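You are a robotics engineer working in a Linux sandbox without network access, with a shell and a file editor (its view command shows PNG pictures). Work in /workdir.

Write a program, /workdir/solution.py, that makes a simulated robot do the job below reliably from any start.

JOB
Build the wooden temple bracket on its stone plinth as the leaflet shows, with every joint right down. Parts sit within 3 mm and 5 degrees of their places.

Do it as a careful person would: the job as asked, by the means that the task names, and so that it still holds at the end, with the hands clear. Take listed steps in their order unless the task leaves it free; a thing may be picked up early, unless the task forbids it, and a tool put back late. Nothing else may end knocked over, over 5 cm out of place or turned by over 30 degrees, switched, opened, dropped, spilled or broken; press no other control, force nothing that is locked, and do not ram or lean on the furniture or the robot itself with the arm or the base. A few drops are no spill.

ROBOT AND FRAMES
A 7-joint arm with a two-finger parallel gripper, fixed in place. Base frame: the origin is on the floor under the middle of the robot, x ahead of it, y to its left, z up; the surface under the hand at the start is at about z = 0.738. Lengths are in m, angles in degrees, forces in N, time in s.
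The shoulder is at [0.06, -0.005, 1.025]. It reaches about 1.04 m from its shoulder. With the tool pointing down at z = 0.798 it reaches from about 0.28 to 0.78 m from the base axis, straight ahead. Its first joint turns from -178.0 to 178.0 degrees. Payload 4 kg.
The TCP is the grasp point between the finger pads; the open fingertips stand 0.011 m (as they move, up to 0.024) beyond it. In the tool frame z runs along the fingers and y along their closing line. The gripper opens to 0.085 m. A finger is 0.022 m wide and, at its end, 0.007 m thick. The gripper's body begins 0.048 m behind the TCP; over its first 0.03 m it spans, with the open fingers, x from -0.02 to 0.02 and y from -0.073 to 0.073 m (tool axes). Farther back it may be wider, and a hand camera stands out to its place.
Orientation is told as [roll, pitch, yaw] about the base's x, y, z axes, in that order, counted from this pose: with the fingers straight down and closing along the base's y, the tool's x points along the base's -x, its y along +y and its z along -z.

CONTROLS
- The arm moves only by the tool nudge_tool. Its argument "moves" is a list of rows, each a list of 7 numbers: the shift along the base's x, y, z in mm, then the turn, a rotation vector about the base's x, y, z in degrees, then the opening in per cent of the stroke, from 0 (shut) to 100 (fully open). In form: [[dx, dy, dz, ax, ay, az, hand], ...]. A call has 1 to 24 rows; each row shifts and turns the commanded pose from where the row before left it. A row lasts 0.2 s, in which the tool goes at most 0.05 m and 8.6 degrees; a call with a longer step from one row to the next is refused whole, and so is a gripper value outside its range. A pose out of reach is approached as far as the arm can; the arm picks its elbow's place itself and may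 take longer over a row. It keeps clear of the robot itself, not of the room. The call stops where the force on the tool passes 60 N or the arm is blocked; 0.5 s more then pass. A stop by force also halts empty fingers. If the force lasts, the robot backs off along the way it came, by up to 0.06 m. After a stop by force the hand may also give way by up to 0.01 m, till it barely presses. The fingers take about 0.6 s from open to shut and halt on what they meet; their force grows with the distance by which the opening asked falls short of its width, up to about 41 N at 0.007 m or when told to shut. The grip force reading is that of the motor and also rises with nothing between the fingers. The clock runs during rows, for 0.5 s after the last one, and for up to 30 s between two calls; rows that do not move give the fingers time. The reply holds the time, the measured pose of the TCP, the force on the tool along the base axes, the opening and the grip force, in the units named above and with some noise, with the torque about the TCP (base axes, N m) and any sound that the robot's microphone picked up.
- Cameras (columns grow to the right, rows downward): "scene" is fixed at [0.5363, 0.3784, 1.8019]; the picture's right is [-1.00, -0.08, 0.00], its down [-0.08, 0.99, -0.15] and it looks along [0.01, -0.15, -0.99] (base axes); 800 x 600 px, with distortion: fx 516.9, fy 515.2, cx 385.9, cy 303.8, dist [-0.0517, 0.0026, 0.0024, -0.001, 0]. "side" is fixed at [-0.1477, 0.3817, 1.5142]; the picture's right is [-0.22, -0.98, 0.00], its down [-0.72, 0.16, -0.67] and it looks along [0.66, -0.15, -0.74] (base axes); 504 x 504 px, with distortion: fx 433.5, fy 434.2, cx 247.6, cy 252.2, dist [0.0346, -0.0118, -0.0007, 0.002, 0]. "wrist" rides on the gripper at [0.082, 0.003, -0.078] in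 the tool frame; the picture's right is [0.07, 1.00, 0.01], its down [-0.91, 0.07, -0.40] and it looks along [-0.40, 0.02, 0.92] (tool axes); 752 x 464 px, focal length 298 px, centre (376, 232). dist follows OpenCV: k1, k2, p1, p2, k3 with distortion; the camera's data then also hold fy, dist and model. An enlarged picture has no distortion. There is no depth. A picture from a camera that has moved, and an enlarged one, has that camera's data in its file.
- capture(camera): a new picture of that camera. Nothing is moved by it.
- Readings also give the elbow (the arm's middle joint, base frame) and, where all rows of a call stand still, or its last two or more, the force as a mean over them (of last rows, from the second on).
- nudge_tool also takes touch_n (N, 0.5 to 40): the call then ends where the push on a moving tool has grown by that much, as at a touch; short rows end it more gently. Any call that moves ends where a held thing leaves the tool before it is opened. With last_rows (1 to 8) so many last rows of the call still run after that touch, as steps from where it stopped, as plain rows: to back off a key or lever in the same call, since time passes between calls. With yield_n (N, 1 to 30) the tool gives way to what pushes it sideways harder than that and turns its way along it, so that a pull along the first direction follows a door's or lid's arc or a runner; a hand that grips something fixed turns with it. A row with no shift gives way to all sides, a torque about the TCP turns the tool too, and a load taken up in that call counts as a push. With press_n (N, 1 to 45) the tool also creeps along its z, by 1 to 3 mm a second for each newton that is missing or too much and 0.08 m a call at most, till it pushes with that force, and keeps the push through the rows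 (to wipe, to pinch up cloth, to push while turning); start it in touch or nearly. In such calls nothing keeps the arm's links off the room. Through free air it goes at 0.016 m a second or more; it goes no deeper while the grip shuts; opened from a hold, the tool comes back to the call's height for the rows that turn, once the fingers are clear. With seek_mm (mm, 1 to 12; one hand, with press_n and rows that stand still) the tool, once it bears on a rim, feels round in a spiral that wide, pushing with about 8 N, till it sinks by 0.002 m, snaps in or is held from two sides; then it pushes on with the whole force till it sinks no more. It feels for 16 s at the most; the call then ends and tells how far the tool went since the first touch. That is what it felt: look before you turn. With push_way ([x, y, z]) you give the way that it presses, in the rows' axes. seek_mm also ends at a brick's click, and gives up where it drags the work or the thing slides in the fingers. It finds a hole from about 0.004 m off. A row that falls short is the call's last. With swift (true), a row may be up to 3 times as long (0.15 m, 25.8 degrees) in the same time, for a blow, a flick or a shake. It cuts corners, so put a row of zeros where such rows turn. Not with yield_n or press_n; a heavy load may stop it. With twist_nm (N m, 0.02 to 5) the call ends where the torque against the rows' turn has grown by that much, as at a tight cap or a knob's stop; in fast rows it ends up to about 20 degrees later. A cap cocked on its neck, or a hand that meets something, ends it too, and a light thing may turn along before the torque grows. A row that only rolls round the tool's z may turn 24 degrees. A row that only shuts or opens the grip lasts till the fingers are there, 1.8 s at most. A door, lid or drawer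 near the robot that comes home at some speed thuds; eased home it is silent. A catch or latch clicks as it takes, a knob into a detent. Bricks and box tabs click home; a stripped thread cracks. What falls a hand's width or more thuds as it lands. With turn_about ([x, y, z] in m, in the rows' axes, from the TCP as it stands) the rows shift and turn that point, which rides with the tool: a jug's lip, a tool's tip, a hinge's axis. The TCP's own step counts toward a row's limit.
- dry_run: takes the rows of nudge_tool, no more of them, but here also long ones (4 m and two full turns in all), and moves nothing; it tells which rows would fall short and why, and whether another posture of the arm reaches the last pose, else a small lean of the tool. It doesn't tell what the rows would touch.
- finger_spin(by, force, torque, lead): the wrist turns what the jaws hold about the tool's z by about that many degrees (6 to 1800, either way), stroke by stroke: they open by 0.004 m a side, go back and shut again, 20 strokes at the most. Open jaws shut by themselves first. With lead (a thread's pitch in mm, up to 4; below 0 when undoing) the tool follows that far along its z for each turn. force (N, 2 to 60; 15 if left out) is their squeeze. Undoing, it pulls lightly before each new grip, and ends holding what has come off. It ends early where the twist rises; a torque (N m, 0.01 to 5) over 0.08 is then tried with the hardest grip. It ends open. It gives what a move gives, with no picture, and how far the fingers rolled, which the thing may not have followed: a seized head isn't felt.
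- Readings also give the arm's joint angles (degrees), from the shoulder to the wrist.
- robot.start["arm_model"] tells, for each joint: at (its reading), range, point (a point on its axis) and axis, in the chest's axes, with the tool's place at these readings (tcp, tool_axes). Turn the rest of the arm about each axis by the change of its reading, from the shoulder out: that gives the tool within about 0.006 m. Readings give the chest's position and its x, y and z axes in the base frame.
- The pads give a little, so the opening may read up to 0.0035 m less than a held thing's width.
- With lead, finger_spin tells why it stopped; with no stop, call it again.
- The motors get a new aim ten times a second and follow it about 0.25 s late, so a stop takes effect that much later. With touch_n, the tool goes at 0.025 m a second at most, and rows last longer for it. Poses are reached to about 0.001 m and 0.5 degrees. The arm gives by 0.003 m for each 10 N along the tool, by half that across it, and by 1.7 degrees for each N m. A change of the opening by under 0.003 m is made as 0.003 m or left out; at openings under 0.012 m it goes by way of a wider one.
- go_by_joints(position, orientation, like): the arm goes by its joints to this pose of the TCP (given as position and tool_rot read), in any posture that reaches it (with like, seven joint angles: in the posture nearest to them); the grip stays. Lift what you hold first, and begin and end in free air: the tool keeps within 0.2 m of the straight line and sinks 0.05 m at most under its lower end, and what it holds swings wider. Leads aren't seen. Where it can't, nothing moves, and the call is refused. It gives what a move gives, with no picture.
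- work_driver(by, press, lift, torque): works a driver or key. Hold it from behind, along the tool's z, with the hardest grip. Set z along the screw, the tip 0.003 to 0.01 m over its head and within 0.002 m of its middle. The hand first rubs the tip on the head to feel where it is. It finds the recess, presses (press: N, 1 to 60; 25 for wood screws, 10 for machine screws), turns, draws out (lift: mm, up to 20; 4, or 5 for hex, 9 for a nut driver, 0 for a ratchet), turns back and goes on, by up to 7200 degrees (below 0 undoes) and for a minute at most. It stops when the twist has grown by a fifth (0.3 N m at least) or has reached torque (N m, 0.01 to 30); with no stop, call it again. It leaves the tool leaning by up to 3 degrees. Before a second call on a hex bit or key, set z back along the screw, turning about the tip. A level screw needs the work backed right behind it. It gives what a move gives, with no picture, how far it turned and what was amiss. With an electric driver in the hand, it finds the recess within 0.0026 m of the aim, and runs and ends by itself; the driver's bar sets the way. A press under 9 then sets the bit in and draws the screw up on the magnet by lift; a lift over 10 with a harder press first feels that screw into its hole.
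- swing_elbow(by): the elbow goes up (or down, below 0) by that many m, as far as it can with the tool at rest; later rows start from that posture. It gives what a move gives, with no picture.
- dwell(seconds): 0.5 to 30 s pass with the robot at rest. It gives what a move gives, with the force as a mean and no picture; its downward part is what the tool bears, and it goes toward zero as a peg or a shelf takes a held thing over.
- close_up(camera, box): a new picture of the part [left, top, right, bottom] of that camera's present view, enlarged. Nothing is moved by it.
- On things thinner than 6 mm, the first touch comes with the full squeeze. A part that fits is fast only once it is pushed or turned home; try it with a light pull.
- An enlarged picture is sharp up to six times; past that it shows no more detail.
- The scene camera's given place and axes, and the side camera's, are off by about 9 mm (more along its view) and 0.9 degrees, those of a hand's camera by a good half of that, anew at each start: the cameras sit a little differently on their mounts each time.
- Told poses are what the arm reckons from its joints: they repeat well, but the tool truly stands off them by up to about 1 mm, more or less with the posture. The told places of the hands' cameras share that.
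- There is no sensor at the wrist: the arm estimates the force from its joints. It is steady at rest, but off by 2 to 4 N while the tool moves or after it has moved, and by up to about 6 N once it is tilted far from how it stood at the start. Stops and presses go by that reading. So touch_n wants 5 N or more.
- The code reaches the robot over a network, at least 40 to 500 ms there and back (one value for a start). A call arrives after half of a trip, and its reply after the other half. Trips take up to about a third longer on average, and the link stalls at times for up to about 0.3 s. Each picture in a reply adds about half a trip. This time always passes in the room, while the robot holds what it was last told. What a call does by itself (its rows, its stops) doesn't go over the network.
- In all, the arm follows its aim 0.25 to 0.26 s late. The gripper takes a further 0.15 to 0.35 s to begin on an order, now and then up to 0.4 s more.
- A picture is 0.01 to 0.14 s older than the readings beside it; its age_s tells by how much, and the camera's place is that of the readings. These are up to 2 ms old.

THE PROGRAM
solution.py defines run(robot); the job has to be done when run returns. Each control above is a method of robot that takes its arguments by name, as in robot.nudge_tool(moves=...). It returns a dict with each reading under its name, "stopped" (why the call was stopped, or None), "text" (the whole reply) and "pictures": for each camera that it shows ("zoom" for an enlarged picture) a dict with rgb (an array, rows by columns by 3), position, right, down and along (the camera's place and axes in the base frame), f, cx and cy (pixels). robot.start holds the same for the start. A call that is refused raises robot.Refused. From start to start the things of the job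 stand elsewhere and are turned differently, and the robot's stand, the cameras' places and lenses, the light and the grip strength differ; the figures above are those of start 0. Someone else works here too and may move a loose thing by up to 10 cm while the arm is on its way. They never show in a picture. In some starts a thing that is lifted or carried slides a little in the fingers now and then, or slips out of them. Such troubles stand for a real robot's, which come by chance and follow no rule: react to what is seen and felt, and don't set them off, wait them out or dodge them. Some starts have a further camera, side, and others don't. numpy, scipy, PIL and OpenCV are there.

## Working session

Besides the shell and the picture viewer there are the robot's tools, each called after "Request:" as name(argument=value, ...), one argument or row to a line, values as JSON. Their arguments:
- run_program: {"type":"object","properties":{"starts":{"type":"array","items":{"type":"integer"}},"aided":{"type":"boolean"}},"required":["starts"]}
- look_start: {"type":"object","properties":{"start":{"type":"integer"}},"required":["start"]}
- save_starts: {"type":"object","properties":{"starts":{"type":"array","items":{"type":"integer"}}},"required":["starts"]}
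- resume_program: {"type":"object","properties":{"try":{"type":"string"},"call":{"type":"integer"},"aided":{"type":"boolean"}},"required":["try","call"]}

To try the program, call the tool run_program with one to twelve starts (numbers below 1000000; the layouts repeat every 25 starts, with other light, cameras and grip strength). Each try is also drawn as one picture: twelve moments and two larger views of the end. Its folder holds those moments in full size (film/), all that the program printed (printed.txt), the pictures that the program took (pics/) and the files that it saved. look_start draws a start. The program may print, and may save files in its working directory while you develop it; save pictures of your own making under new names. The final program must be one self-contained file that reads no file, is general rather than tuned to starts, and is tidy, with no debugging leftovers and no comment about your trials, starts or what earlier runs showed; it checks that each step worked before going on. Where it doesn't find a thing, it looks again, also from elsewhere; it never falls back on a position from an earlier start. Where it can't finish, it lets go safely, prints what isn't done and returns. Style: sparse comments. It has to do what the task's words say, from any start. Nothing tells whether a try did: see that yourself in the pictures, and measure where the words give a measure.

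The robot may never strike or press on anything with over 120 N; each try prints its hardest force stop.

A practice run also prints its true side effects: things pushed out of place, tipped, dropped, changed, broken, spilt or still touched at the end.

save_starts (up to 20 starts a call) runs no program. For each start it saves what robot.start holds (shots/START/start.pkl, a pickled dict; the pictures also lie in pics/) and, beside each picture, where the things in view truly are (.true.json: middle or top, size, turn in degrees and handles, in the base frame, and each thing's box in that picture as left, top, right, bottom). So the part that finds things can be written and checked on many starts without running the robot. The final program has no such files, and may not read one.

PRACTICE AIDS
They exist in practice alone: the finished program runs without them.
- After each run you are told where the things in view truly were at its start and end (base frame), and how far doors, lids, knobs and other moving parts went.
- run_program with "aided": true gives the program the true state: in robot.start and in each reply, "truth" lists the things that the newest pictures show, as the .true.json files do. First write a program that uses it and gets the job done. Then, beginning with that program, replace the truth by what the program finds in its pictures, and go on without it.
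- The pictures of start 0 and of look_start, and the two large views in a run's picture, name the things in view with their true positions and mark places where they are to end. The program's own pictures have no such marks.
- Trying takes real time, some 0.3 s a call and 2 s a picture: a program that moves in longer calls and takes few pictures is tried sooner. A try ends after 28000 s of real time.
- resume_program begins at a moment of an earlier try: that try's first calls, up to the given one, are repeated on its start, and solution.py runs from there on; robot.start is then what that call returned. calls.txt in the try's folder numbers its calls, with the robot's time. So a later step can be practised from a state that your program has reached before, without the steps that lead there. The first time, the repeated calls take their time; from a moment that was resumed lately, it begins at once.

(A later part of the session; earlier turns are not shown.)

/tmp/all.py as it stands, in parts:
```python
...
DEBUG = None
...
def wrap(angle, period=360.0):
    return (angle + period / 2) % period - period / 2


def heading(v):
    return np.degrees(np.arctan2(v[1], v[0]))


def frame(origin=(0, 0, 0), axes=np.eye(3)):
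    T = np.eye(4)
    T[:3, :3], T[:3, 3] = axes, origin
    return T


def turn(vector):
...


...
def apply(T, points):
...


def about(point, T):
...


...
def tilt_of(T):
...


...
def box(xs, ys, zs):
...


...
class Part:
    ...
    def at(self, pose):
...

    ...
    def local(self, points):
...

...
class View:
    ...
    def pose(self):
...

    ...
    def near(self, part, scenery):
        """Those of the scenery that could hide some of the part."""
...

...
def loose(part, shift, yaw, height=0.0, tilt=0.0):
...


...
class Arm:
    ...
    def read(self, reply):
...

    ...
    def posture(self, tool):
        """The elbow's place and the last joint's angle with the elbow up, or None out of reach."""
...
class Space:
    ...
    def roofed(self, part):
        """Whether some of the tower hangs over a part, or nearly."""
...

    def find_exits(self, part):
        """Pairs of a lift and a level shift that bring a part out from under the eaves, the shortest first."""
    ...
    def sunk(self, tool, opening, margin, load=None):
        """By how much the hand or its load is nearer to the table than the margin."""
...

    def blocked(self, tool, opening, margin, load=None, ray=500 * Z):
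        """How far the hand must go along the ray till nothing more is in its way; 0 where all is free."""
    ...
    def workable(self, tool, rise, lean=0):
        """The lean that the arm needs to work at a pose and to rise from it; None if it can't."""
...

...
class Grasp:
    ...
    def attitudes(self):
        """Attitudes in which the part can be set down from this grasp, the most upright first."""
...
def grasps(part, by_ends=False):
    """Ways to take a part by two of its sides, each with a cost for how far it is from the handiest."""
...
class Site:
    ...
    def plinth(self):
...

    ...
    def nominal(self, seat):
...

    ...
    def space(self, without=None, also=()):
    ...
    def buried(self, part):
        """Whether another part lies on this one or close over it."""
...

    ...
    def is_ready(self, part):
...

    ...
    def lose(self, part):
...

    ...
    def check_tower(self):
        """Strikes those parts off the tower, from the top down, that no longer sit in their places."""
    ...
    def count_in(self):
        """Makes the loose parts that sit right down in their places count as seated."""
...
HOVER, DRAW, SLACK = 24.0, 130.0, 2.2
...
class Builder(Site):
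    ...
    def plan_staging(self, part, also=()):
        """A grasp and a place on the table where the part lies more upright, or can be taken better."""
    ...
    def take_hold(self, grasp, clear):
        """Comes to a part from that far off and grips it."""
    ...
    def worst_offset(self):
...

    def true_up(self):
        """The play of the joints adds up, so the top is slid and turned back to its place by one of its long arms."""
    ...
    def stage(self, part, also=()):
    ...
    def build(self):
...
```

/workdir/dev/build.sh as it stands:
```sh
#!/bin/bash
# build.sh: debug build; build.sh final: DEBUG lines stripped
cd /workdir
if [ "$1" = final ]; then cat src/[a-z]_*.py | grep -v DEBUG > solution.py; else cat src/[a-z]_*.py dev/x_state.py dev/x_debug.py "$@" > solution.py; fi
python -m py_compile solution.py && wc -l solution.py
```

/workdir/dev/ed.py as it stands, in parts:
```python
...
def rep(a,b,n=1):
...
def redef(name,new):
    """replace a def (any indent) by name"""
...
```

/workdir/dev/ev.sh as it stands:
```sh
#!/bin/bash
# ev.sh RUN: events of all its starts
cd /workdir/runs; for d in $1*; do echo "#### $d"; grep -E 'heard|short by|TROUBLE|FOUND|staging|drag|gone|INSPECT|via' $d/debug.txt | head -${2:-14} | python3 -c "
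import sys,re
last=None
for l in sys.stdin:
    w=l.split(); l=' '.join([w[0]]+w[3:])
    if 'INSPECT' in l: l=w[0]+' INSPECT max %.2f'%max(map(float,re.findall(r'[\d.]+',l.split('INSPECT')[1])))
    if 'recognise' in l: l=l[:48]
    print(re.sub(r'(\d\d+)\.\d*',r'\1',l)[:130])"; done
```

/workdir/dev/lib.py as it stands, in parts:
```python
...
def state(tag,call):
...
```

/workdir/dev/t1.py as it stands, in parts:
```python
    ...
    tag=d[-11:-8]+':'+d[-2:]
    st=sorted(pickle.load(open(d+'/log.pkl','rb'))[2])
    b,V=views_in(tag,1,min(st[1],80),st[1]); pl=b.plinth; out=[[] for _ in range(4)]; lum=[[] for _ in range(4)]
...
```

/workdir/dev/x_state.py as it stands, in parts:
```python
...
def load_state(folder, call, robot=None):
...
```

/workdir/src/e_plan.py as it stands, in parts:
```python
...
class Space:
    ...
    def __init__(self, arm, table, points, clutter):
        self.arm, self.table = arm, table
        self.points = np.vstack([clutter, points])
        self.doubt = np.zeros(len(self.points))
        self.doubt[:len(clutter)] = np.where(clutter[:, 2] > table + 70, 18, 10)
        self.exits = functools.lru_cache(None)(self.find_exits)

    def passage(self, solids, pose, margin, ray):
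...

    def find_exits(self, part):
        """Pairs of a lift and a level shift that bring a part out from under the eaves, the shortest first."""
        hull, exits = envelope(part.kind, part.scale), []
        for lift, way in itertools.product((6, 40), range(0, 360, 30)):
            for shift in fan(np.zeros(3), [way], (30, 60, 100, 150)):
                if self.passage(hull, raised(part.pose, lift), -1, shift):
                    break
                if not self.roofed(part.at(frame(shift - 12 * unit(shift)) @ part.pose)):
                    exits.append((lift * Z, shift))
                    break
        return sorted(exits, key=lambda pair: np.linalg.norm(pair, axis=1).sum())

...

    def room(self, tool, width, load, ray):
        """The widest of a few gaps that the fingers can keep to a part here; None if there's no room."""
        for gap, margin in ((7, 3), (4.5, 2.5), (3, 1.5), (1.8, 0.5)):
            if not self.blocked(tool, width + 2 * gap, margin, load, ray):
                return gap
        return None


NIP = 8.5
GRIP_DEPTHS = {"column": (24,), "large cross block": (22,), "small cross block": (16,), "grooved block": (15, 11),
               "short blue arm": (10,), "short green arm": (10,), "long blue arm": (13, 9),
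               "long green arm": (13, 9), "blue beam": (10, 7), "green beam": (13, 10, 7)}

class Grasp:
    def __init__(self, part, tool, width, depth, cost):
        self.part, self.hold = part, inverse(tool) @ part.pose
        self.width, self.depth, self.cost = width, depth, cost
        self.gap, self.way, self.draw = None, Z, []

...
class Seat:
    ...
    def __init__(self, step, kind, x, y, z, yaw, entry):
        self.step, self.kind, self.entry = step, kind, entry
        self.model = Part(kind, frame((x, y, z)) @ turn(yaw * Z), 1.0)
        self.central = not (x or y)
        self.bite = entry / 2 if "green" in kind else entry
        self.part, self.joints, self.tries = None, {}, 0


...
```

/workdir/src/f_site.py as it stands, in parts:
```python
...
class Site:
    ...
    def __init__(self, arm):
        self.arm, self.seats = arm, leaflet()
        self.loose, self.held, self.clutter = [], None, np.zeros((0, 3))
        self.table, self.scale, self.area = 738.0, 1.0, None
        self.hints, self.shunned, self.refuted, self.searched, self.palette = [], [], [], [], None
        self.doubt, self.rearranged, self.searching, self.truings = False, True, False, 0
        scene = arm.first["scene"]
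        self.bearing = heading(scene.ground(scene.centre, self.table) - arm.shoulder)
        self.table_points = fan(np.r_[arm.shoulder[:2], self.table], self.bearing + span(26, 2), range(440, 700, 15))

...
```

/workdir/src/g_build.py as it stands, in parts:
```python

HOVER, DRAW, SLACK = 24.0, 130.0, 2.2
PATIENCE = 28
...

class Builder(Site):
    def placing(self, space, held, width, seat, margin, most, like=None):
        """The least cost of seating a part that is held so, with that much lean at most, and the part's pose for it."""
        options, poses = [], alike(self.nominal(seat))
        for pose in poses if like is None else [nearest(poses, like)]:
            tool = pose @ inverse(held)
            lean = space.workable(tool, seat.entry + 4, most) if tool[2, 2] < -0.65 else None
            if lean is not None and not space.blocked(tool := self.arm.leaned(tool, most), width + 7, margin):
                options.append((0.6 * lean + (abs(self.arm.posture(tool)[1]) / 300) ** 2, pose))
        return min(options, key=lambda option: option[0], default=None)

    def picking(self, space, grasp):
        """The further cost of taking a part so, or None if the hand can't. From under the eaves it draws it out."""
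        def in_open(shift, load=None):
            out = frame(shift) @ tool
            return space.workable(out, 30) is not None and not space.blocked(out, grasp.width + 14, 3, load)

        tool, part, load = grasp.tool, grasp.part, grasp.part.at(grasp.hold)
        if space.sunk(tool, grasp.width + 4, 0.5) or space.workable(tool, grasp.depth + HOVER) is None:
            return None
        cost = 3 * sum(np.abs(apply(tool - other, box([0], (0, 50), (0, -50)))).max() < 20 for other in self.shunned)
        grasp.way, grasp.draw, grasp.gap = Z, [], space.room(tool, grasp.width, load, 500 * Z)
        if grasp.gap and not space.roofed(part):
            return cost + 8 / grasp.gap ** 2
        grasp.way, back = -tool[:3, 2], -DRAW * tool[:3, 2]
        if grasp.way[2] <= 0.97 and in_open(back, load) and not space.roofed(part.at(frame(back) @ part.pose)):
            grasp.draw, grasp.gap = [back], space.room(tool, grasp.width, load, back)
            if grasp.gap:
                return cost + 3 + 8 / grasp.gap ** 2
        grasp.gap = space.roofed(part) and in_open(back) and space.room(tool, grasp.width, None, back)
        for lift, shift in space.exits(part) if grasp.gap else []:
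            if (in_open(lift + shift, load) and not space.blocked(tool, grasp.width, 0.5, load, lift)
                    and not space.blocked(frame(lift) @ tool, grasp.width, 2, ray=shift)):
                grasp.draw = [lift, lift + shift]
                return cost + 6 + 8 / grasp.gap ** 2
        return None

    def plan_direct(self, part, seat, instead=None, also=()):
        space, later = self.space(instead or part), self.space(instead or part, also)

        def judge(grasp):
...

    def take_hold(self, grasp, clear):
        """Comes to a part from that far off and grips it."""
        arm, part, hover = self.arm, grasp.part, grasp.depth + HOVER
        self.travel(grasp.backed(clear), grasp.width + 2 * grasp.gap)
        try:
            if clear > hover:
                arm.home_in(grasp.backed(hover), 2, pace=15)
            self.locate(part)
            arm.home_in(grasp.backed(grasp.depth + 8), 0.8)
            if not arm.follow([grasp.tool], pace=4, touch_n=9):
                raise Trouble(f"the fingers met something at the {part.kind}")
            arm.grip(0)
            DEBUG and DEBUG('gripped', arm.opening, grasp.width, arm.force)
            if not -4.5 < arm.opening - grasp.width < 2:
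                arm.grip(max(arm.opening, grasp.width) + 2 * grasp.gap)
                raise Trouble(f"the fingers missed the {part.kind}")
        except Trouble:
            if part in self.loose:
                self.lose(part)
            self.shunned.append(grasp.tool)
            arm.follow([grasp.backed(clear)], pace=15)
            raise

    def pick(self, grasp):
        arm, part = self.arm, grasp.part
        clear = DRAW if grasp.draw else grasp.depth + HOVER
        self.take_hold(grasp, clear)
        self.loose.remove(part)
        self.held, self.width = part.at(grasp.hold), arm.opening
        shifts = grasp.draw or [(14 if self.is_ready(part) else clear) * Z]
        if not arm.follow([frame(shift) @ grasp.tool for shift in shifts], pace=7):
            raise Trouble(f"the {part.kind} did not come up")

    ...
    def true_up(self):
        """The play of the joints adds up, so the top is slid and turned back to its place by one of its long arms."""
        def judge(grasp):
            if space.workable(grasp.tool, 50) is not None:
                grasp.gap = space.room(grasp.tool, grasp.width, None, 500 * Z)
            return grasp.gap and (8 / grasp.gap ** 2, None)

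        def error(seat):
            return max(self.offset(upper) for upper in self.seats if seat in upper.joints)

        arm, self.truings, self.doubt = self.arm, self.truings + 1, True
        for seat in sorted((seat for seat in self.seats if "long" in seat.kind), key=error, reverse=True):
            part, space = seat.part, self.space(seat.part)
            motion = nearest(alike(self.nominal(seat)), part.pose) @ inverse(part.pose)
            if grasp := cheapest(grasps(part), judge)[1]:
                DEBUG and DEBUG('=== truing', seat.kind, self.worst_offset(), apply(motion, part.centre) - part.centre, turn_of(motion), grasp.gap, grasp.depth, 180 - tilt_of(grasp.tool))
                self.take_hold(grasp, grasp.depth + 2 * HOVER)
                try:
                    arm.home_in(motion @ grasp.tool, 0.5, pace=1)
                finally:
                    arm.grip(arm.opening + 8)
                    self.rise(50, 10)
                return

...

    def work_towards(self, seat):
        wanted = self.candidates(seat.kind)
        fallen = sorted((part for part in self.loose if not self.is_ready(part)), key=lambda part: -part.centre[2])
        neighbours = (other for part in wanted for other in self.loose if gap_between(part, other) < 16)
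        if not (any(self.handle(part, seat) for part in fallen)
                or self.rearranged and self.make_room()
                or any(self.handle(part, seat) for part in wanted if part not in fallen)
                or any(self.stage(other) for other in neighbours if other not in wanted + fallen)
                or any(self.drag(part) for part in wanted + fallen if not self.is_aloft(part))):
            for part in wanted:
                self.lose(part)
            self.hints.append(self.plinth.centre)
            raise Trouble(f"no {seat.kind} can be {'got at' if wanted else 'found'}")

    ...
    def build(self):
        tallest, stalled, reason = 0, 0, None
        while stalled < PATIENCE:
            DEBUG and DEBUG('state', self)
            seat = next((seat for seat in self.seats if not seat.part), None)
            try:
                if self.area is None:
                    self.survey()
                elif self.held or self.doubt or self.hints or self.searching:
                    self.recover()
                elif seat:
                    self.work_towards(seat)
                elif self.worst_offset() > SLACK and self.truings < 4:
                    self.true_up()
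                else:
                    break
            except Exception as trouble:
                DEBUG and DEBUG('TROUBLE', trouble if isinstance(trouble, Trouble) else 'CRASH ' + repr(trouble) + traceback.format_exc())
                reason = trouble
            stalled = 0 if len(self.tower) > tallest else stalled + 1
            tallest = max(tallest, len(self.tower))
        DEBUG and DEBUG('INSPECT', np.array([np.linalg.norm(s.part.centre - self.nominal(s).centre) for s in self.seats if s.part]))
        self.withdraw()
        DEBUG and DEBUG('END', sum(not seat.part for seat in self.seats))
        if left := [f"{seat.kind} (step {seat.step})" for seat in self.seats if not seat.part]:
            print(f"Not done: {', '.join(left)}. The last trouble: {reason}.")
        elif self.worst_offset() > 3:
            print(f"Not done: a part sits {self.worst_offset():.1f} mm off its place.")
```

```bash
cd /workdir/dev; cat > e.py <<'E'
from ed import *
rep("self.gap, self.way, self.draw = None, Z, []","self.gap, self.way, self.clear, self.draw = None, Z, depth + HOVER, []")
rep("NIP = 8.5","NIP, HOVER = 8.5, 24.0")
rep("HOVER, DRAW, SLACK = 24.0, 130.0, 2.2","DRAW, SLACK = 130.0, 2.2")
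rep('''        self.exits = functools.lru_cache(None)(self.find_exits)
''','''        self.roofed, self.exits = functools.lru_cache(None)(self.roofed), functools.lru_cache(None)(self.exits)
''')
rep("def find_exits(","def exits(")
redef('room','''
    def room(self, tool, width, load, ray):
        """The widest of a few gaps that the fingers can keep to a part here; None if there's no room."""
        def free(gap, margin):
            return not self.blocked(tool, width + 2 * gap, margin, load, ray)

        if free(7, 3):
            return 7
        if free(1.8, 0.5):
            return 4.5 if free(4.5, 2.5) else 3 if free(3, 1.5) else 1.8
        return None
''')
redef('picking','''
    def picking(self, space, grasp):
        """The further cost of taking a part so, or None if the hand can't. From under the eaves it draws it out."""
        def in_open(shift, load=None):
            out = frame(shift) @ tool
            return space.workable(out, 30) is not None and not space.blocked(out, grasp.width + 14, 3, load)

        tool, part, load, hover = grasp.tool, grasp.part, grasp.part.at(grasp.hold), grasp.depth + HOVER
        if space.sunk(tool, grasp.width + 4, 0.5) or space.workable(tool, hover) is None:
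            return None
        cost = 3 * sum(np.abs(apply(tool - other, box([0], (0, 50), (0, -50)))).max() < 20 for other in self.shunned)
        grasp.way, grasp.clear, grasp.draw = Z, hover, []
        grasp.gap = not space.roofed(part) and space.room(tool, grasp.width, load, 500 * Z)
        if grasp.gap:
            return cost + 8 / grasp.gap ** 2
        grasp.way, back = -tool[:3, 2], -DRAW * tool[:3, 2]
        if grasp.way[2] <= 0.97 and in_open(back, load) and not space.roofed(part.at(frame(back) @ part.pose)):
            grasp.clear, grasp.draw, grasp.gap = DRAW, [back], space.room(tool, grasp.width, load, back)
            if grasp.gap:
                return cost + 3 + 8 / grasp.gap ** 2
        grasp.clear = space.roofed(part) and next((far for far in (hover, DRAW) if in_open(far * grasp.way)), None)
        grasp.gap = grasp.clear and space.room(tool, grasp.width, None, grasp.clear * grasp.way)
        for lift, shift in space.exits(part) if grasp.gap else []:
            if (in_open(lift + shift, load) and not space.blocked(tool, grasp.width, 0.5, load, lift)
                    and not space.blocked(frame(lift) @ tool, grasp.width, 2, ray=shift)):
                grasp.draw = [lift, lift + shift]
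                return cost + 6 + 8 / grasp.gap ** 2
        return None
''')
rep('''    def take_hold(self, grasp, clear):
        """Comes to a part from that far off and grips it."""
        arm, part, hover = self.arm, grasp.part, grasp.depth + HOVER
''','''    def take_hold(self, grasp):
        arm, part, clear, hover = self.arm, grasp.part, grasp.clear, grasp.depth + HOVER
''')
rep('''        clear = DRAW if grasp.draw else grasp.depth + HOVER
        self.take_hold(grasp, clear)
''','''        self.take_hold(grasp)
''')
rep("(14 if self.is_ready(part) else clear)","(14 if self.is_ready(part) else grasp.clear)")
rep("self.take_hold(grasp, grasp.depth + 2 * HOVER)","self.take_hold(grasp)")
rep("self.part, self.joints, self.tries = None, {}, 0","self.part, self.joints, self.tries, self.misses = None, {}, 0, 0")
rep('''        self.doubt, self.rearranged, self.searching, self.truings = False, True, False, 0
''','''        self.doubt, self.rearranged, self.searching = False, True, False
''')
rep('''class Builder(Site):
''','''class Builder(Site):
    def __init__(self, arm):
        super().__init__(arm)
        self.width, self.shut_in, self.takedowns, self.truings = 0.0, None, 0, 0

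''')
rep('''    def work_towards(self, seat):
''','''    def uncover(self):
        """Takes the tower down, a part at a time, till the one that it shuts in can be moved into the open."""
        top = [seat for seat in self.seats if seat.part][-1]
        rest = [self.nominal(seat) for seat in self.seats if seat is top or not seat.part]
        if self.stage(self.shut_in, rest):
            return
        part, self.shut_in = self.shut_in, None
        if top.step > 3 and not self.buried(top.part):
            self.loose.append(top.part)
            top.part, self.takedowns, self.rearranged = None, self.takedowns + 1, True
            if self.stage(self.loose[-1], rest):
                self.shut_in = part
            self.count_in()

    def work_towards(self, seat):
''')
rep('''            for part in wanted:
                self.lose(part)
            self.hints.append(self.plinth.centre)
''','''            near = [part for part in wanted if np.linalg.norm(part.centre - self.plinth.centre) < 250]
            seat.misses += bool(near)
            if near and seat.misses in (2, 4):
                self.shut_in = near[0]
                return
            for part in wanted:
                self.lose(part)
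            self.hints.append(self.plinth.centre)
''')
rep('''                elif seat:
''','''                elif self.shut_in in self.loose:
                    self.uncover()
                elif seat:
''')
rep("tallest, stalled, reason = 0, 0, None","record, stalled, reason = (0, 0), 0, None")
rep('''            stalled = 0 if len(self.tower) > tallest else stalled + 1
            tallest = max(tallest, len(self.tower))
''','''            progress = self.takedowns, len(self.tower)
            record, stalled = (progress, 0) if progress > record else (record, stalled + 1)
''')
E
python e.py; grep -n "tallest" ../src/*.py x_debug.py
cat > u5.py <<'E'
from lib import *
b=state('47:96',438); b.loose=[p for p in b.loose if p.kind!='blue beam']+[Part('blue beam',pickle.load(open('/tmp/p96.pkl','rb')),b.scale)]; p=b.loose[-1]
t=time.time(); c,g,there=b.plan_staging(p); print(time.time()-t,c,g and (p.local(g.tool[:3,3]),g.way,g.clear,g.draw,g.gap,there.centre,tilt_of(there.pose)))
E
python u5.py; (timeout 400 python u4.py 0 > /tmp/o1 2>&1 & timeout 400 python u4.py 1 >/tmp/o2 2>&1; wait); cat /tmp/o1 /tmp/o2 | grep -o "ok [0-9]*s" | tr '\n' ' '; cat /tmp/o1 /tmp/o2 | grep -c " at "; sed -n 15,43p x_debug.py | cut -c1-220
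```

```text
1.3806517124176025 inf None
ok 8s ok 3s ok 8s ok 13s ok 4s ok 9s ok 10s ok 9s ok 4s ok 3s ok 7s ok 8s ok 5s ok 11s ok 8s ok 4s ok 6s ok 10s ok 5s ok 6s ok 10s ok 4s ok 8s 16
            self.truth = r.get('truth') or self.truth; self.t = r.get('time_s', self.t)
            for line in r['text'].splitlines():
                if any(w in line for w in ('sound', 'reach', 'heard', 'short')): DEBUG('!!', line)
            return r
        return call
def _fmt(a):
    if isinstance(a, (float, np.floating)): return '%.2f' % a
    if isinstance(a, (list, tuple)): return '(' + ' '.join(map(_fmt, a)) + ')'
    return str(a)
def DEBUG(tag, *a, view=None, parts=()):
    if tag == 'identify': return
    if tag == 'state':
        _states[_spy.n] = dump_state(a[0])
        if len(a[0].tower) >= STOP: raise KeyboardInterrupt
        return
    line = ' '.join(['%3d %4.0f %4.0f' % (_spy.n, _spy.t, time.time() - _t0), tag, *map(_fmt, a)])
    open('debug.txt', 'a').write(line + '\n')
    if tag in ('TROUBLE', 'END'): _summary.append(line[:4] + line[14:100].replace('TROUBLE', ''))
    for k, view in enumerate([] if view is None else view if isinstance(view, list) else [view]):
        im = view.rgb[..., ::-1].copy()
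        for t in trace_all([view], parts, (), 2):
            g, tr = t.match(t.part.world(t.points), 0.3)
            for p, q in zip(t.origin, tr):
                cv2.circle(im, tuple(int(x) for x in p * 16), 12, (255, 255, 0) if q > 0.25 else (255, 0, 255), -1, cv2.LINE_AA, 4)
        cv2.imwrite('v%03d_%s%s.jpg' % (_spy.n, tag.strip(), k or ''), im)
_run = run
def run(robot):
    global _spy
    _spy = _Spy(robot)
```

```bash
cd /workdir/dev; cat >> u5.py <<'E'
sp=b.space(p); print(len(sp.exits(p)))
for g in grasps(p,True):
    t=g.tool; w=-t[:3,2]; x=p.local(t[:3,3])[0]
    if x>85 and g.depth==12 and w[:2]@p.pose[:2,0]>-0.1 and w[2]>0.68:
        print(round(x),round(180-tilt_of(t)),'cam',(t[:3,0]@p.pose[:3,0]).round(1),b.arm.posture(t) and round(b.arm.posture(t)[1]),sp.workable(t,36),sp.workable(frame(36*w)@t,30),round(sp.blocked(frame(36*w)@t,g.width+14,3)),sp.room(t,g.width,None,36*w),b.picking(sp,g),len(g.attitudes()))
E
python u5.py
```

```text
1.4228556156158447 inf None
11
94 0 cam 1.0 -171 6.6953696701712994e-15 6.6953696701712994e-15 51 None None 1
99 15 cam 1.0 -155 3.798637517057656e-15 3.798637517057656e-15 64 None None 1
104 30 cam 0.9 None None None 0 1.8 None 1
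106 38 cam 0.8 None None None 0 3 None 1
99 15 cam -1.0 25 3.798637517057656e-15 3.798637517057656e-15 64 None None 1
94 0 cam -1.0 9 6.6953696701712994e-15 6.6953696701712994e-15 51 None None 1
104 30 cam -0.9 None None None 0 1.8 None 1
108 45 cam -0.7 None None None 0 3 None 1
```

```bash
cd /workdir; cat > dev/x_graft.py <<'E'

def _graft(spy):
    b = load_state(*GRAFT, spy); a = b.arm
    b.shut_in, b.takedowns, b.truings = None, 0, 0
    for s in b.seats: s.misses = 0
    a.read(spy.start); a.aim, a.asked = a.pose, a.opening
    spy.start = pickle.load(open(GRAFT[0] + '/log.pkl', 'rb'))[0]
    b.doubt = True
    patch(b)
    b.build()
_run = _graft
E
python - <<'E'
import pickle
p=pickle.load(open('/tmp/p96.pkl','rb'))
open('/tmp/g96.py','w').write(f'''
GRAFT=('/workdir/runs/047_start96',438)
def patch(b):
    b.loose=[p for p in b.loose if p.kind!='blue beam']+[Part('blue beam',np.array({p.tolist()}),b.scale)]
''')
E
dev/build.sh dev/x_graft.py /tmp/g96.py; sed -n 445,452p runs/046_start96/calls.txt | tr '\n' ';'
```

```text
2555 solution.py
445 809.1 s nudge_tool;446 812.4 s nudge_tool;447 812.5 s close_up;448 819.9 s nudge_tool;449 820.0 s close_up;450 825.6 s nudge_tool;451 826.6 s nudge_tool;452 826.8 s close_up;
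```

Request:
resume_program(
  try="046_start96",
  call=450,
)

```text
start 96: the program ran to its end; ended at 1417 s after 253 calls; force stops 0; side effects: none; picture: runs/048_start96/film.png
truly, at the start (base frame, m): stone plinth middle [0.536, 0.284, 0.759], turned -55.0 degrees; round column middle [0.758, -0.01, 0.765], turned -169.0 degrees; large cross block middle [0.675, 0.219, 0.75], turned 165.0 degrees; short blue arm middle [0.343, 0.277, 0.75], turned -9.0 degrees; short green arm middle [0.164, 0.41, 0.75], turned 149.0 degrees; grooved block middle [0.356, 0.345, 0.746], turned -111.0 degrees; grooved block middle [0.599, 0.057, 0.746], turned -130.0 degrees; grooved block middle [0.675, 0.034, 0.746], turned -73.0 degrees; grooved block middle [0.723, 0.311, 0.746], turned 116.0 degrees; small cross block middle [0.403, 0.181, 0.746], turned 58.0 degrees; long blue arm middle [0.438, 0.474, 0.75], turned 49.0 degrees; long green arm middle [0.295, 0.562, 0.75], turned 53.0 degrees; grooved block middle [0.511, 0.157, 0.746], turned 54.0 degrees; grooved block middle [0.579, 0.182, 0.746], turned -33.0 degrees; grooved block middle [0.826, 0.245, 0.746], turned 137.0 degrees; grooved block middle [0.699, 0.361, 0.746], turned 84.0 degrees
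truly, at the end (base frame, m): stone plinth middle [0.536, 0.284, 0.759], turned -55.0 degrees; round column middle [0.537, 0.285, 0.797], turned 125.0 degrees; large cross block middle [0.537, 0.285, 0.83], turned -146.0 degrees; short blue arm middle [0.537, 0.284, 0.846], turned 124.0 degrees; short green arm middle [0.537, 0.284, 0.846], turned -146.0 degrees; grooved block middle [0.58, 0.221, 0.897], turned 36.0 degrees; grooved block middle [0.494, 0.347, 0.897], turned 35.0 degrees; grooved block middle [0.6, 0.327, 0.897], turned 124.0 degrees; grooved block middle [0.504, 0.262, 0.864], turned 34.0 degrees; small cross block middle [0.537, 0.284, 0.864], turned -56.0 degrees; long blue arm middle [0.537, 0.284, 0.879], turned -56.0 degrees; long green arm middle [0.537, 0.284, 0.879], turned 34.0 degrees; grooved block middle [0.514, 0.317, 0.864], turned -56.0 degrees; grooved block middle [0.559, 0.252, 0.864], turned 124.0 degrees; grooved block middle [0.474, 0.242, 0.897], turned 124.0 degrees; grooved block middle [0.57, 0.307, 0.864], turned 34.0 degrees
  7  no blue beam can be got at
253 END 0
```

```bash
cd /workdir; dev/ev.sh 048 30 | cut -c1-170; cat > /tmp/g102.py <<'E'

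GRAFT=('/workdir/runs/047_start102',468)
def patch(b):
    rng=np.random.default_rng(0); b.check_tower()
    def show(tag): DEBUG('TRIAL',tag,b.worst_offset(),[wrap(heading(s.part.pose[:,0])-heading(b.nominal(s).pose[:,0]),90) for s in b.seats if s.step in (8,9,11)],len(b.tower))
    for k in range(7):
        if k:
            nominal=b.nominal; M=frame(np.r_[rng.uniform(-1.5,1.5,2),0])@about(b.plinth.centre,turn(rng.uniform(1.5,3.5)*(-1)**k*Z))
            b.nominal=lambda s:nominal(s).at(M@nominal(s).pose)
            b.true_up(); del b.nominal
        b.check_tower(); show('before'); b.truings=0
        while b.worst_offset()>SLACK and b.truings<4:
            b.true_up(); b.check_tower(); show('  after')
E
dev/build.sh dev/x_graft.py /tmp/g102.py; sed -n 628,632p runs/046_start102/calls.txt | tr '\n' ';'
```

```text
#### 048_start96
7 === staging blue beam [487 372 746] 180 None
7 === drag blue beam [487 372 746] None
7 === drag blue beam [487 372 746] None
7 TROUBLE no blue beam can be got at
31 FOUND blue beam [488 372 746] 0.93 178 0.50
31 === staging blue beam [488 372 746] 180 None
31 === drag blue beam [488 372 746] None
31 === drag blue beam [488 372 746] None
31 === staging blue beam [488 372 746] 180 None
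31 === staging blue beam [599 328 909] 0.00 ([615 65 746] 0.00 7 9.25 15 ())
52 === staging blue beam [488 372 746] 180 ([435 425 746] 180 7 12 15 ([0. 0. 6.] [ 0. 30 6.]))
89 FOUND blue beam [435 425 746] 0.90 179 0.36
89 === staging blue beam [435 425 746] 180 ([435 425 749] 140 7 8.50 0.00 ())
123 FOUND blue beam [427 437 746 ] 0.88 90 0.77
123 === staging blue beam [427 437 745] 90 ([435 425 749] 50 7 8.50 0.00 ())
157 FOUND blue beam [422 444 747] 0.84 0.26 0.88
251 INSPECT max 1.94
2564 solution.py
628 1282.9 s nudge_tool;629 1286.1 s nudge_tool;630 1286.2 s close_up;631 1290.7 s nudge_tool;632 1290.8 s close_up;
```

Request:
resume_program(
  try="046_start102",
  call=629,
)

```text
start 102: the program ran to its end; ended at 2565 s after 605 calls; force stops 1, the hardest at 60 N; side effects: none; picture: runs/049_start102/film.png
truly, at the start (base frame, m): stone plinth middle [0.512, 0.416, 0.757], turned -89.0 degrees; round column middle [0.622, 0.288, 0.764], turned -147.0 degrees; large cross block middle [0.447, 0.215, 0.748], turned 112.0 degrees; short blue arm middle [0.368, 0.294, 0.748], turned -49.0 degrees; short green arm middle [0.172, 0.475, 0.748], turned 0.0 degrees; grooved block middle [0.263, 0.393, 0.743], turned 48.0 degrees; grooved block middle [0.798, 0.152, 0.743], turned -163.0 degrees; grooved block middle [0.697, 0.384, 0.743], turned -60.0 degrees; grooved block middle [0.692, 0.322, 0.743], turned 93.0 degrees; small cross block middle [0.652, 0.201, 0.743], turned 117.0 degrees; long blue arm middle [0.372, 0.529, 0.748], turned -131.0 degrees; long green arm middle [0.356, 0.61, 0.748], turned 53.0 degrees; grooved block middle [0.696, 0.063, 0.743], turned -175.0 degrees; grooved block middle [0.742, 0.109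, 0.743], turned 93.0 degrees; grooved block middle [0.524, 0.158, 0.743], turned -176.0 degrees; grooved block middle [0.633, 0.353, 0.743], turned -97.0 degrees
truly, at the end (base frame, m): stone plinth middle [0.512, 0.416, 0.757], turned -89.0 degrees; round column middle [0.513, 0.416, 0.797], turned 91.0 degrees; large cross block middle [0.513, 0.416, 0.832], turned 1.0 degrees; short blue arm middle [0.513, 0.416, 0.849], turned 91.0 degrees; short green arm middle [0.513, 0.416, 0.849], turned -178.0 degrees; grooved block middle [0.554, 0.418, 0.868], turned -178.0 degrees; grooved block middle [0.51, 0.496, 0.903], turned 179.0 degrees; grooved block middle [0.432, 0.414, 0.903], turned 90.0 degrees; grooved block middle [0.512, 0.458, 0.868], turned 92.0 degrees; small cross block middle [0.513, 0.416, 0.868], turned 1.0 degrees; long blue arm middle [0.512, 0.416, 0.884], turned -88.0 degrees; long green arm middle [0.512, 0.416, 0.884], turned -178.0 degrees; grooved block middle [0.592, 0.419, 0.903], turned -90.0 degrees; grooved block middle [0.515, 0.336, 0.903], turned 180.0 degrees; grooved block middle [0.471, 0.415, 0.868], turned 2.0 degrees; grooved block middle [0.514, 0.374, 0.868], turned -89.0 degrees
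Not done: a part sits 3.8 mm off its place.
605 END 0
```

```bash
cd /workdir; grep "TRIAL\|truing\|TROUBLE\|INSPECT" runs/049_start102/debug.txt | cut -c1-400; cat /tmp/g102.py; wc -l src/*
```

```text
 14 1325  960 TRIAL before 3.67 (0.97 2.12 -0.12 -0.18) 20
 14 1325  960 === truing long green arm 3.67 [-0.13  0.54  0.  ] [-0.   -0.   -2.12] 7 12.68 15.00
 31 1359  989 TRIAL   after 3.06 (-0.50 0.06 -1.74 -1.73) 20
 31 1359  989 === truing long blue arm 3.06 [-0.09  0.15  0.  ] [-0.  -0.   0.5] 7 12.68 15.00
 50 1398 1027 TRIAL   after 2.20 (0.34 0.50 -0.96 -0.92) 20
 50 1398 1028 === truing long green arm 2.20 [-0.31  0.14  0.01] [-0.   0.  -0.5] 7 12.68 15.00
 66 1432 1054 TRIAL   after 2.81 (0.11 0.09 -1.23 -1.21) 20
 66 1432 1054 === truing long blue arm 2.81 [-0.41  0.06  0.15] [-0.01  0.   -0.11] 7 12.68 15.00
 82 1466 1078 TRIAL   after 2.82 (-0.06 0.11 -1.21 -1.19) 20
 82 1466 1078 === truing long green arm 2.97 [ 0.06 -0.39  0.01] [-0.    0.01 -1.69] 7 12.68 15.00
 98 1500 1104 TRIAL before 5.67 (-1.55 -1.62 -2.75 -2.75) 20
 98 1500 1104 === truing long green arm 5.67 [-0.63  0.69  0.19] [-0.    0.01  1.62] 7 12.68 15.00
115 1534 1131 TRIAL   after 3.27 (-0.36 -0.14 -1.49 -1.47) 20
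115 1534 1131 === truing long blue arm 3.27 [-0.34  0.48  0.33] [-0.03  0.    0.36] 7 12.68 15.00
131 1571 1160 TRIAL   after 2.63 (0.06 0.32 -1.00 -1.01) 20
131 1571 1160 === truing long green arm 2.63 [-0.08  0.46  0.25] [-0.    0.01 -0.32] 7 12.68 15.00
152 1610 1205 TRIAL   after 2.23 (-0.00 0.40 -0.75 -0.76) 20
152 1610 1205 === truing long green arm 2.23 [0.06 0.07 0.31] [-0.    0.01 -0.4 ] 7 12.68 15.00
169 1646 1237 TRIAL   after 3.01 (0.15 0.22 -0.88 -0.88) 20
169 1646 1237 === truing long blue arm 8.17 [-1.54  1.02  0.25] [-0.04 -0.    3.18] 7 12.68 15.00
189 1687 1272 TRIAL before 3.01 (0.14 0.22 -0.88 -0.88) 20
189 1687 1272 === truing long green arm 3.01 [ 0.05 -0.03  0.3 ] [-0.    0.01 -0.22] 7 12.68 15.00
205 1719 1298 TRIAL   after 2.90 (0.51 0.54 -0.71 -0.70) 20
205 1719 1298 === truing long blue arm 2.90 [-0.19 -0.07  0.44] [-0.05 -0.   -0.51] 7 12.68 15.00
221 1755 1326 TRIAL   after 2.81 (0.36 0.36 -0.83 -0.84) 20
221 1755 1326 === truing long blue arm 2.81 [-0.17 -0.05  0.52] [-0.06 -0.   -0.36] 7 12.68 15.00
239 1793 1358 TRIAL   after 3.08 (0.08 0.07 -1.26 -1.23) 20
239 1793 1358 === truing long blue arm 3.08 [-0.79  0.11  0.55] [-0.07 -0.   -0.08] 7 12.68 15.00
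256 1830 1387 TRIAL   after 3.12 (0.06 0.05 -1.27 -1.25) 20
256 1830 1387 === truing long green arm 4.69 [-0.21  0.69  0.31] [-0.    0.02 -2.64] 7 12.68 15.00
272 1863 1416 TRIAL before 3.20 (0.63 0.12 -0.75 -0.78) 20
272 1863 1416 === truing long blue arm 3.20 [-0.51 -0.31  0.55] [-0.08 -0.   -0.63] 7 12.68 15.00
290 1902 1455 TRIAL   after 3.79 (0.23 -0.07 -1.28 -1.28) 20
290 1902 1455 === truing long blue arm 3.79 [-0.3  -0.7   0.58] [-0.1  -0.   -0.23] 7 12.68 0.00
307 1938 1488 TRIAL   after 3.75 (0.28 -0.04 -1.44 -1.44) 20
307 1938 1488 === truing long blue arm 3.75 [-0.36 -0.59  0.62] [-0.11  0.   -0.28] 7 12.68 0.00
323 1973 1516 TRIAL   after 3.62 (-0.13 -0.40 -1.89 -1.86) 20
323 1973 1516 === truing long green arm 3.62 [-0.   -0.15  0.41] [-0.    0.02  0.4 ] 7 12.68 15.00
342 2009 1552 TRIAL   after 3.01 (0.22 0.09 -1.58 -1.57) 20
342 2009 1552 === truing long blue arm 5.94 [1.22 1.04 0.71] [-0.14 -0.    1.29] 7 12.68 0.01
358 2046 1583 TRIAL before 2.52 (1.25 0.97 -0.64 -0.65) 20
358 2046 1583 === truing long blue arm 2.52 [-0.89 -0.26  0.6 ] [-0.15 -0.   -1.25] 7 12.68 15.00
378 2089 1628 TRIAL   after 4.17 (0.02 -0.22 -1.98 -1.95) 20
378 2089 1628 === truing long green arm 4.17 [ 0.12 -0.61  0.49] [-0.    0.02  0.22] 7 12.68 15.00
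394 2122 1654 TRIAL   after 4.03 (-0.02 -0.11 -1.93 -1.96) 20
394 2122 1654 === truing long green arm 4.03 [ 0.06 -0.33  0.43] [-0.    0.03  0.11] 7 12.68 15.00
411 2156 1685 TRIAL   after 3.88 (-0.01 0.02 -1.90 -1.96) 20
411 2156 1685 === truing long blue arm 3.88 [-0.03 -0.57  0.65] [-0.16  0.    0.01] 7 12.68 0.01
427 2192 1712 TRIAL   after 3.84 (-0.13 -0.04 -1.97 -1.98) 20
427 2192 1712 === truing long green arm 5.69 [ 0.96 -1.54  0.48] [-0.    0.03 -2.92] 7 12.68 15.00
446 2229 1756 TRIAL before 3.44 (-0.44 -0.31 -2.19 -2.15) 20
446 2229 1756 === truing long green arm 3.44 [-0.03  0.59  0.48] [-0.    0.03  0.31] 7 12.68 15.00
464 2264 1790 TRIAL   after 2.88 (-0.04 0.20 -1.79 -1.77) 20
464 2264 1790 === truing long green arm 2.88 [0.3  0.52 0.52] [-0.    0.03 -0.2 ] 7 12.68 15.00
480 2299 1822 TRIAL   after 3.17 (0.06 0.31 -1.82 -1.76) 20
480 2299 1822 === truing long green arm 3.17 [-0.14  0.17  0.48] [-0.    0.03 -0.31] 7 12.68 15.00
497 2333 1852 TRIAL   after 4.00 (-0.32 -0.08 -2.22 -2.27) 20
497 2333 1852 === truing long blue arm 4.00 [-0.27  0.03  0.6 ] [-0.18  0.01  0.32] 7 12.68 15.00
517 2374 1885 TRIAL   after 3.64 (-0.13 -0.13 -2.07 -2.07) 20
517 2374 1885 === truing long green arm 8.22 [-1.46  1.52  0.45] [-0.    0.04  2.71] 7 12.68 15.00
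534 2409 1915 TRIAL before 3.83 (-0.14 0.28 -2.07 -2.06) 20
534 2409 1915 === truing long green arm 3.83 [0.39 0.   0.49] [-0.    0.04 -0.28] 7 12.68 15.00
550 2442 1944 TRIAL   after 3.43 (-0.13 0.18 -2.06 -2.06) 20
550 2442 1944 === truing long green arm 3.43 [0.23 0.38 0.48] [-0.    0.04 -0.18] 7 12.68 15.00
569 2478 1983 TRIAL   after 3.26 (-0.14 0.12 -2.12 -2.10) 20
569 2478 1983 === truing long blue arm 3.26 [-0.05  0.27  0.63] [-0.19  0.    0.14] 7 12.68 15.00
585 2514 2015 TRIAL   after 3.59 (-0.10 0.20 -2.04 -2.02) 20
585 2514 2015 === truing long green arm 3.59 [-0.46 -0.23  0.43] [-0.    0.04 -0.2 ] 7 12.68 0.00
603 2556 2051 TRIAL   after 3.79 (0.04 0.12 -1.91 -1.91) 20
603 2556 2051 INSPECT [0.   0.33 0.56 0.23 0.06 0.15 0.26 0.2  0.49 0.46 0.69 0.71 0.08 0.29 0.73 0.69 2.49 3.79 3.07 2.29]

GRAFT=('/workdir/runs/047_start102',468)
def patch(b):
    rng=np.random.default_rng(0); b.check_tower()
    def show(tag): DEBUG('TRIAL',tag,b.worst_offset(),[wrap(heading(s.part.pose[:,0])-heading(b.nominal(s).pose[:,0]),90) for s in b.seats if s.step in (8,9,11)],len(b.tower))
    for k in range(7):
        if k:
            nominal=b.nominal; M=frame(np.r_[rng.uniform(-1.5,1.5,2),0])@about(b.plinth.centre,turn(rng.uniform(1.5,3.5)*(-1)**k*Z))
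            b.nominal=lambda s:nominal(s).at(M@nominal(s).pose)
            b.true_up(); del b.nominal
        b.check_tower(); show('before'); b.truings=0
        while b.worst_offset()>SLACK and b.truings<4:
            b.true_up(); b.check_tower(); show('  after')
   324 src/a_geom.py
   323 src/b_fit.py
   167 src/c_arm.py
   369 src/d_find.py
   218 src/e_plan.py
   505 src/f_site.py
   544 src/g_build.py
     4 src/z_run.py
  2454 total
```

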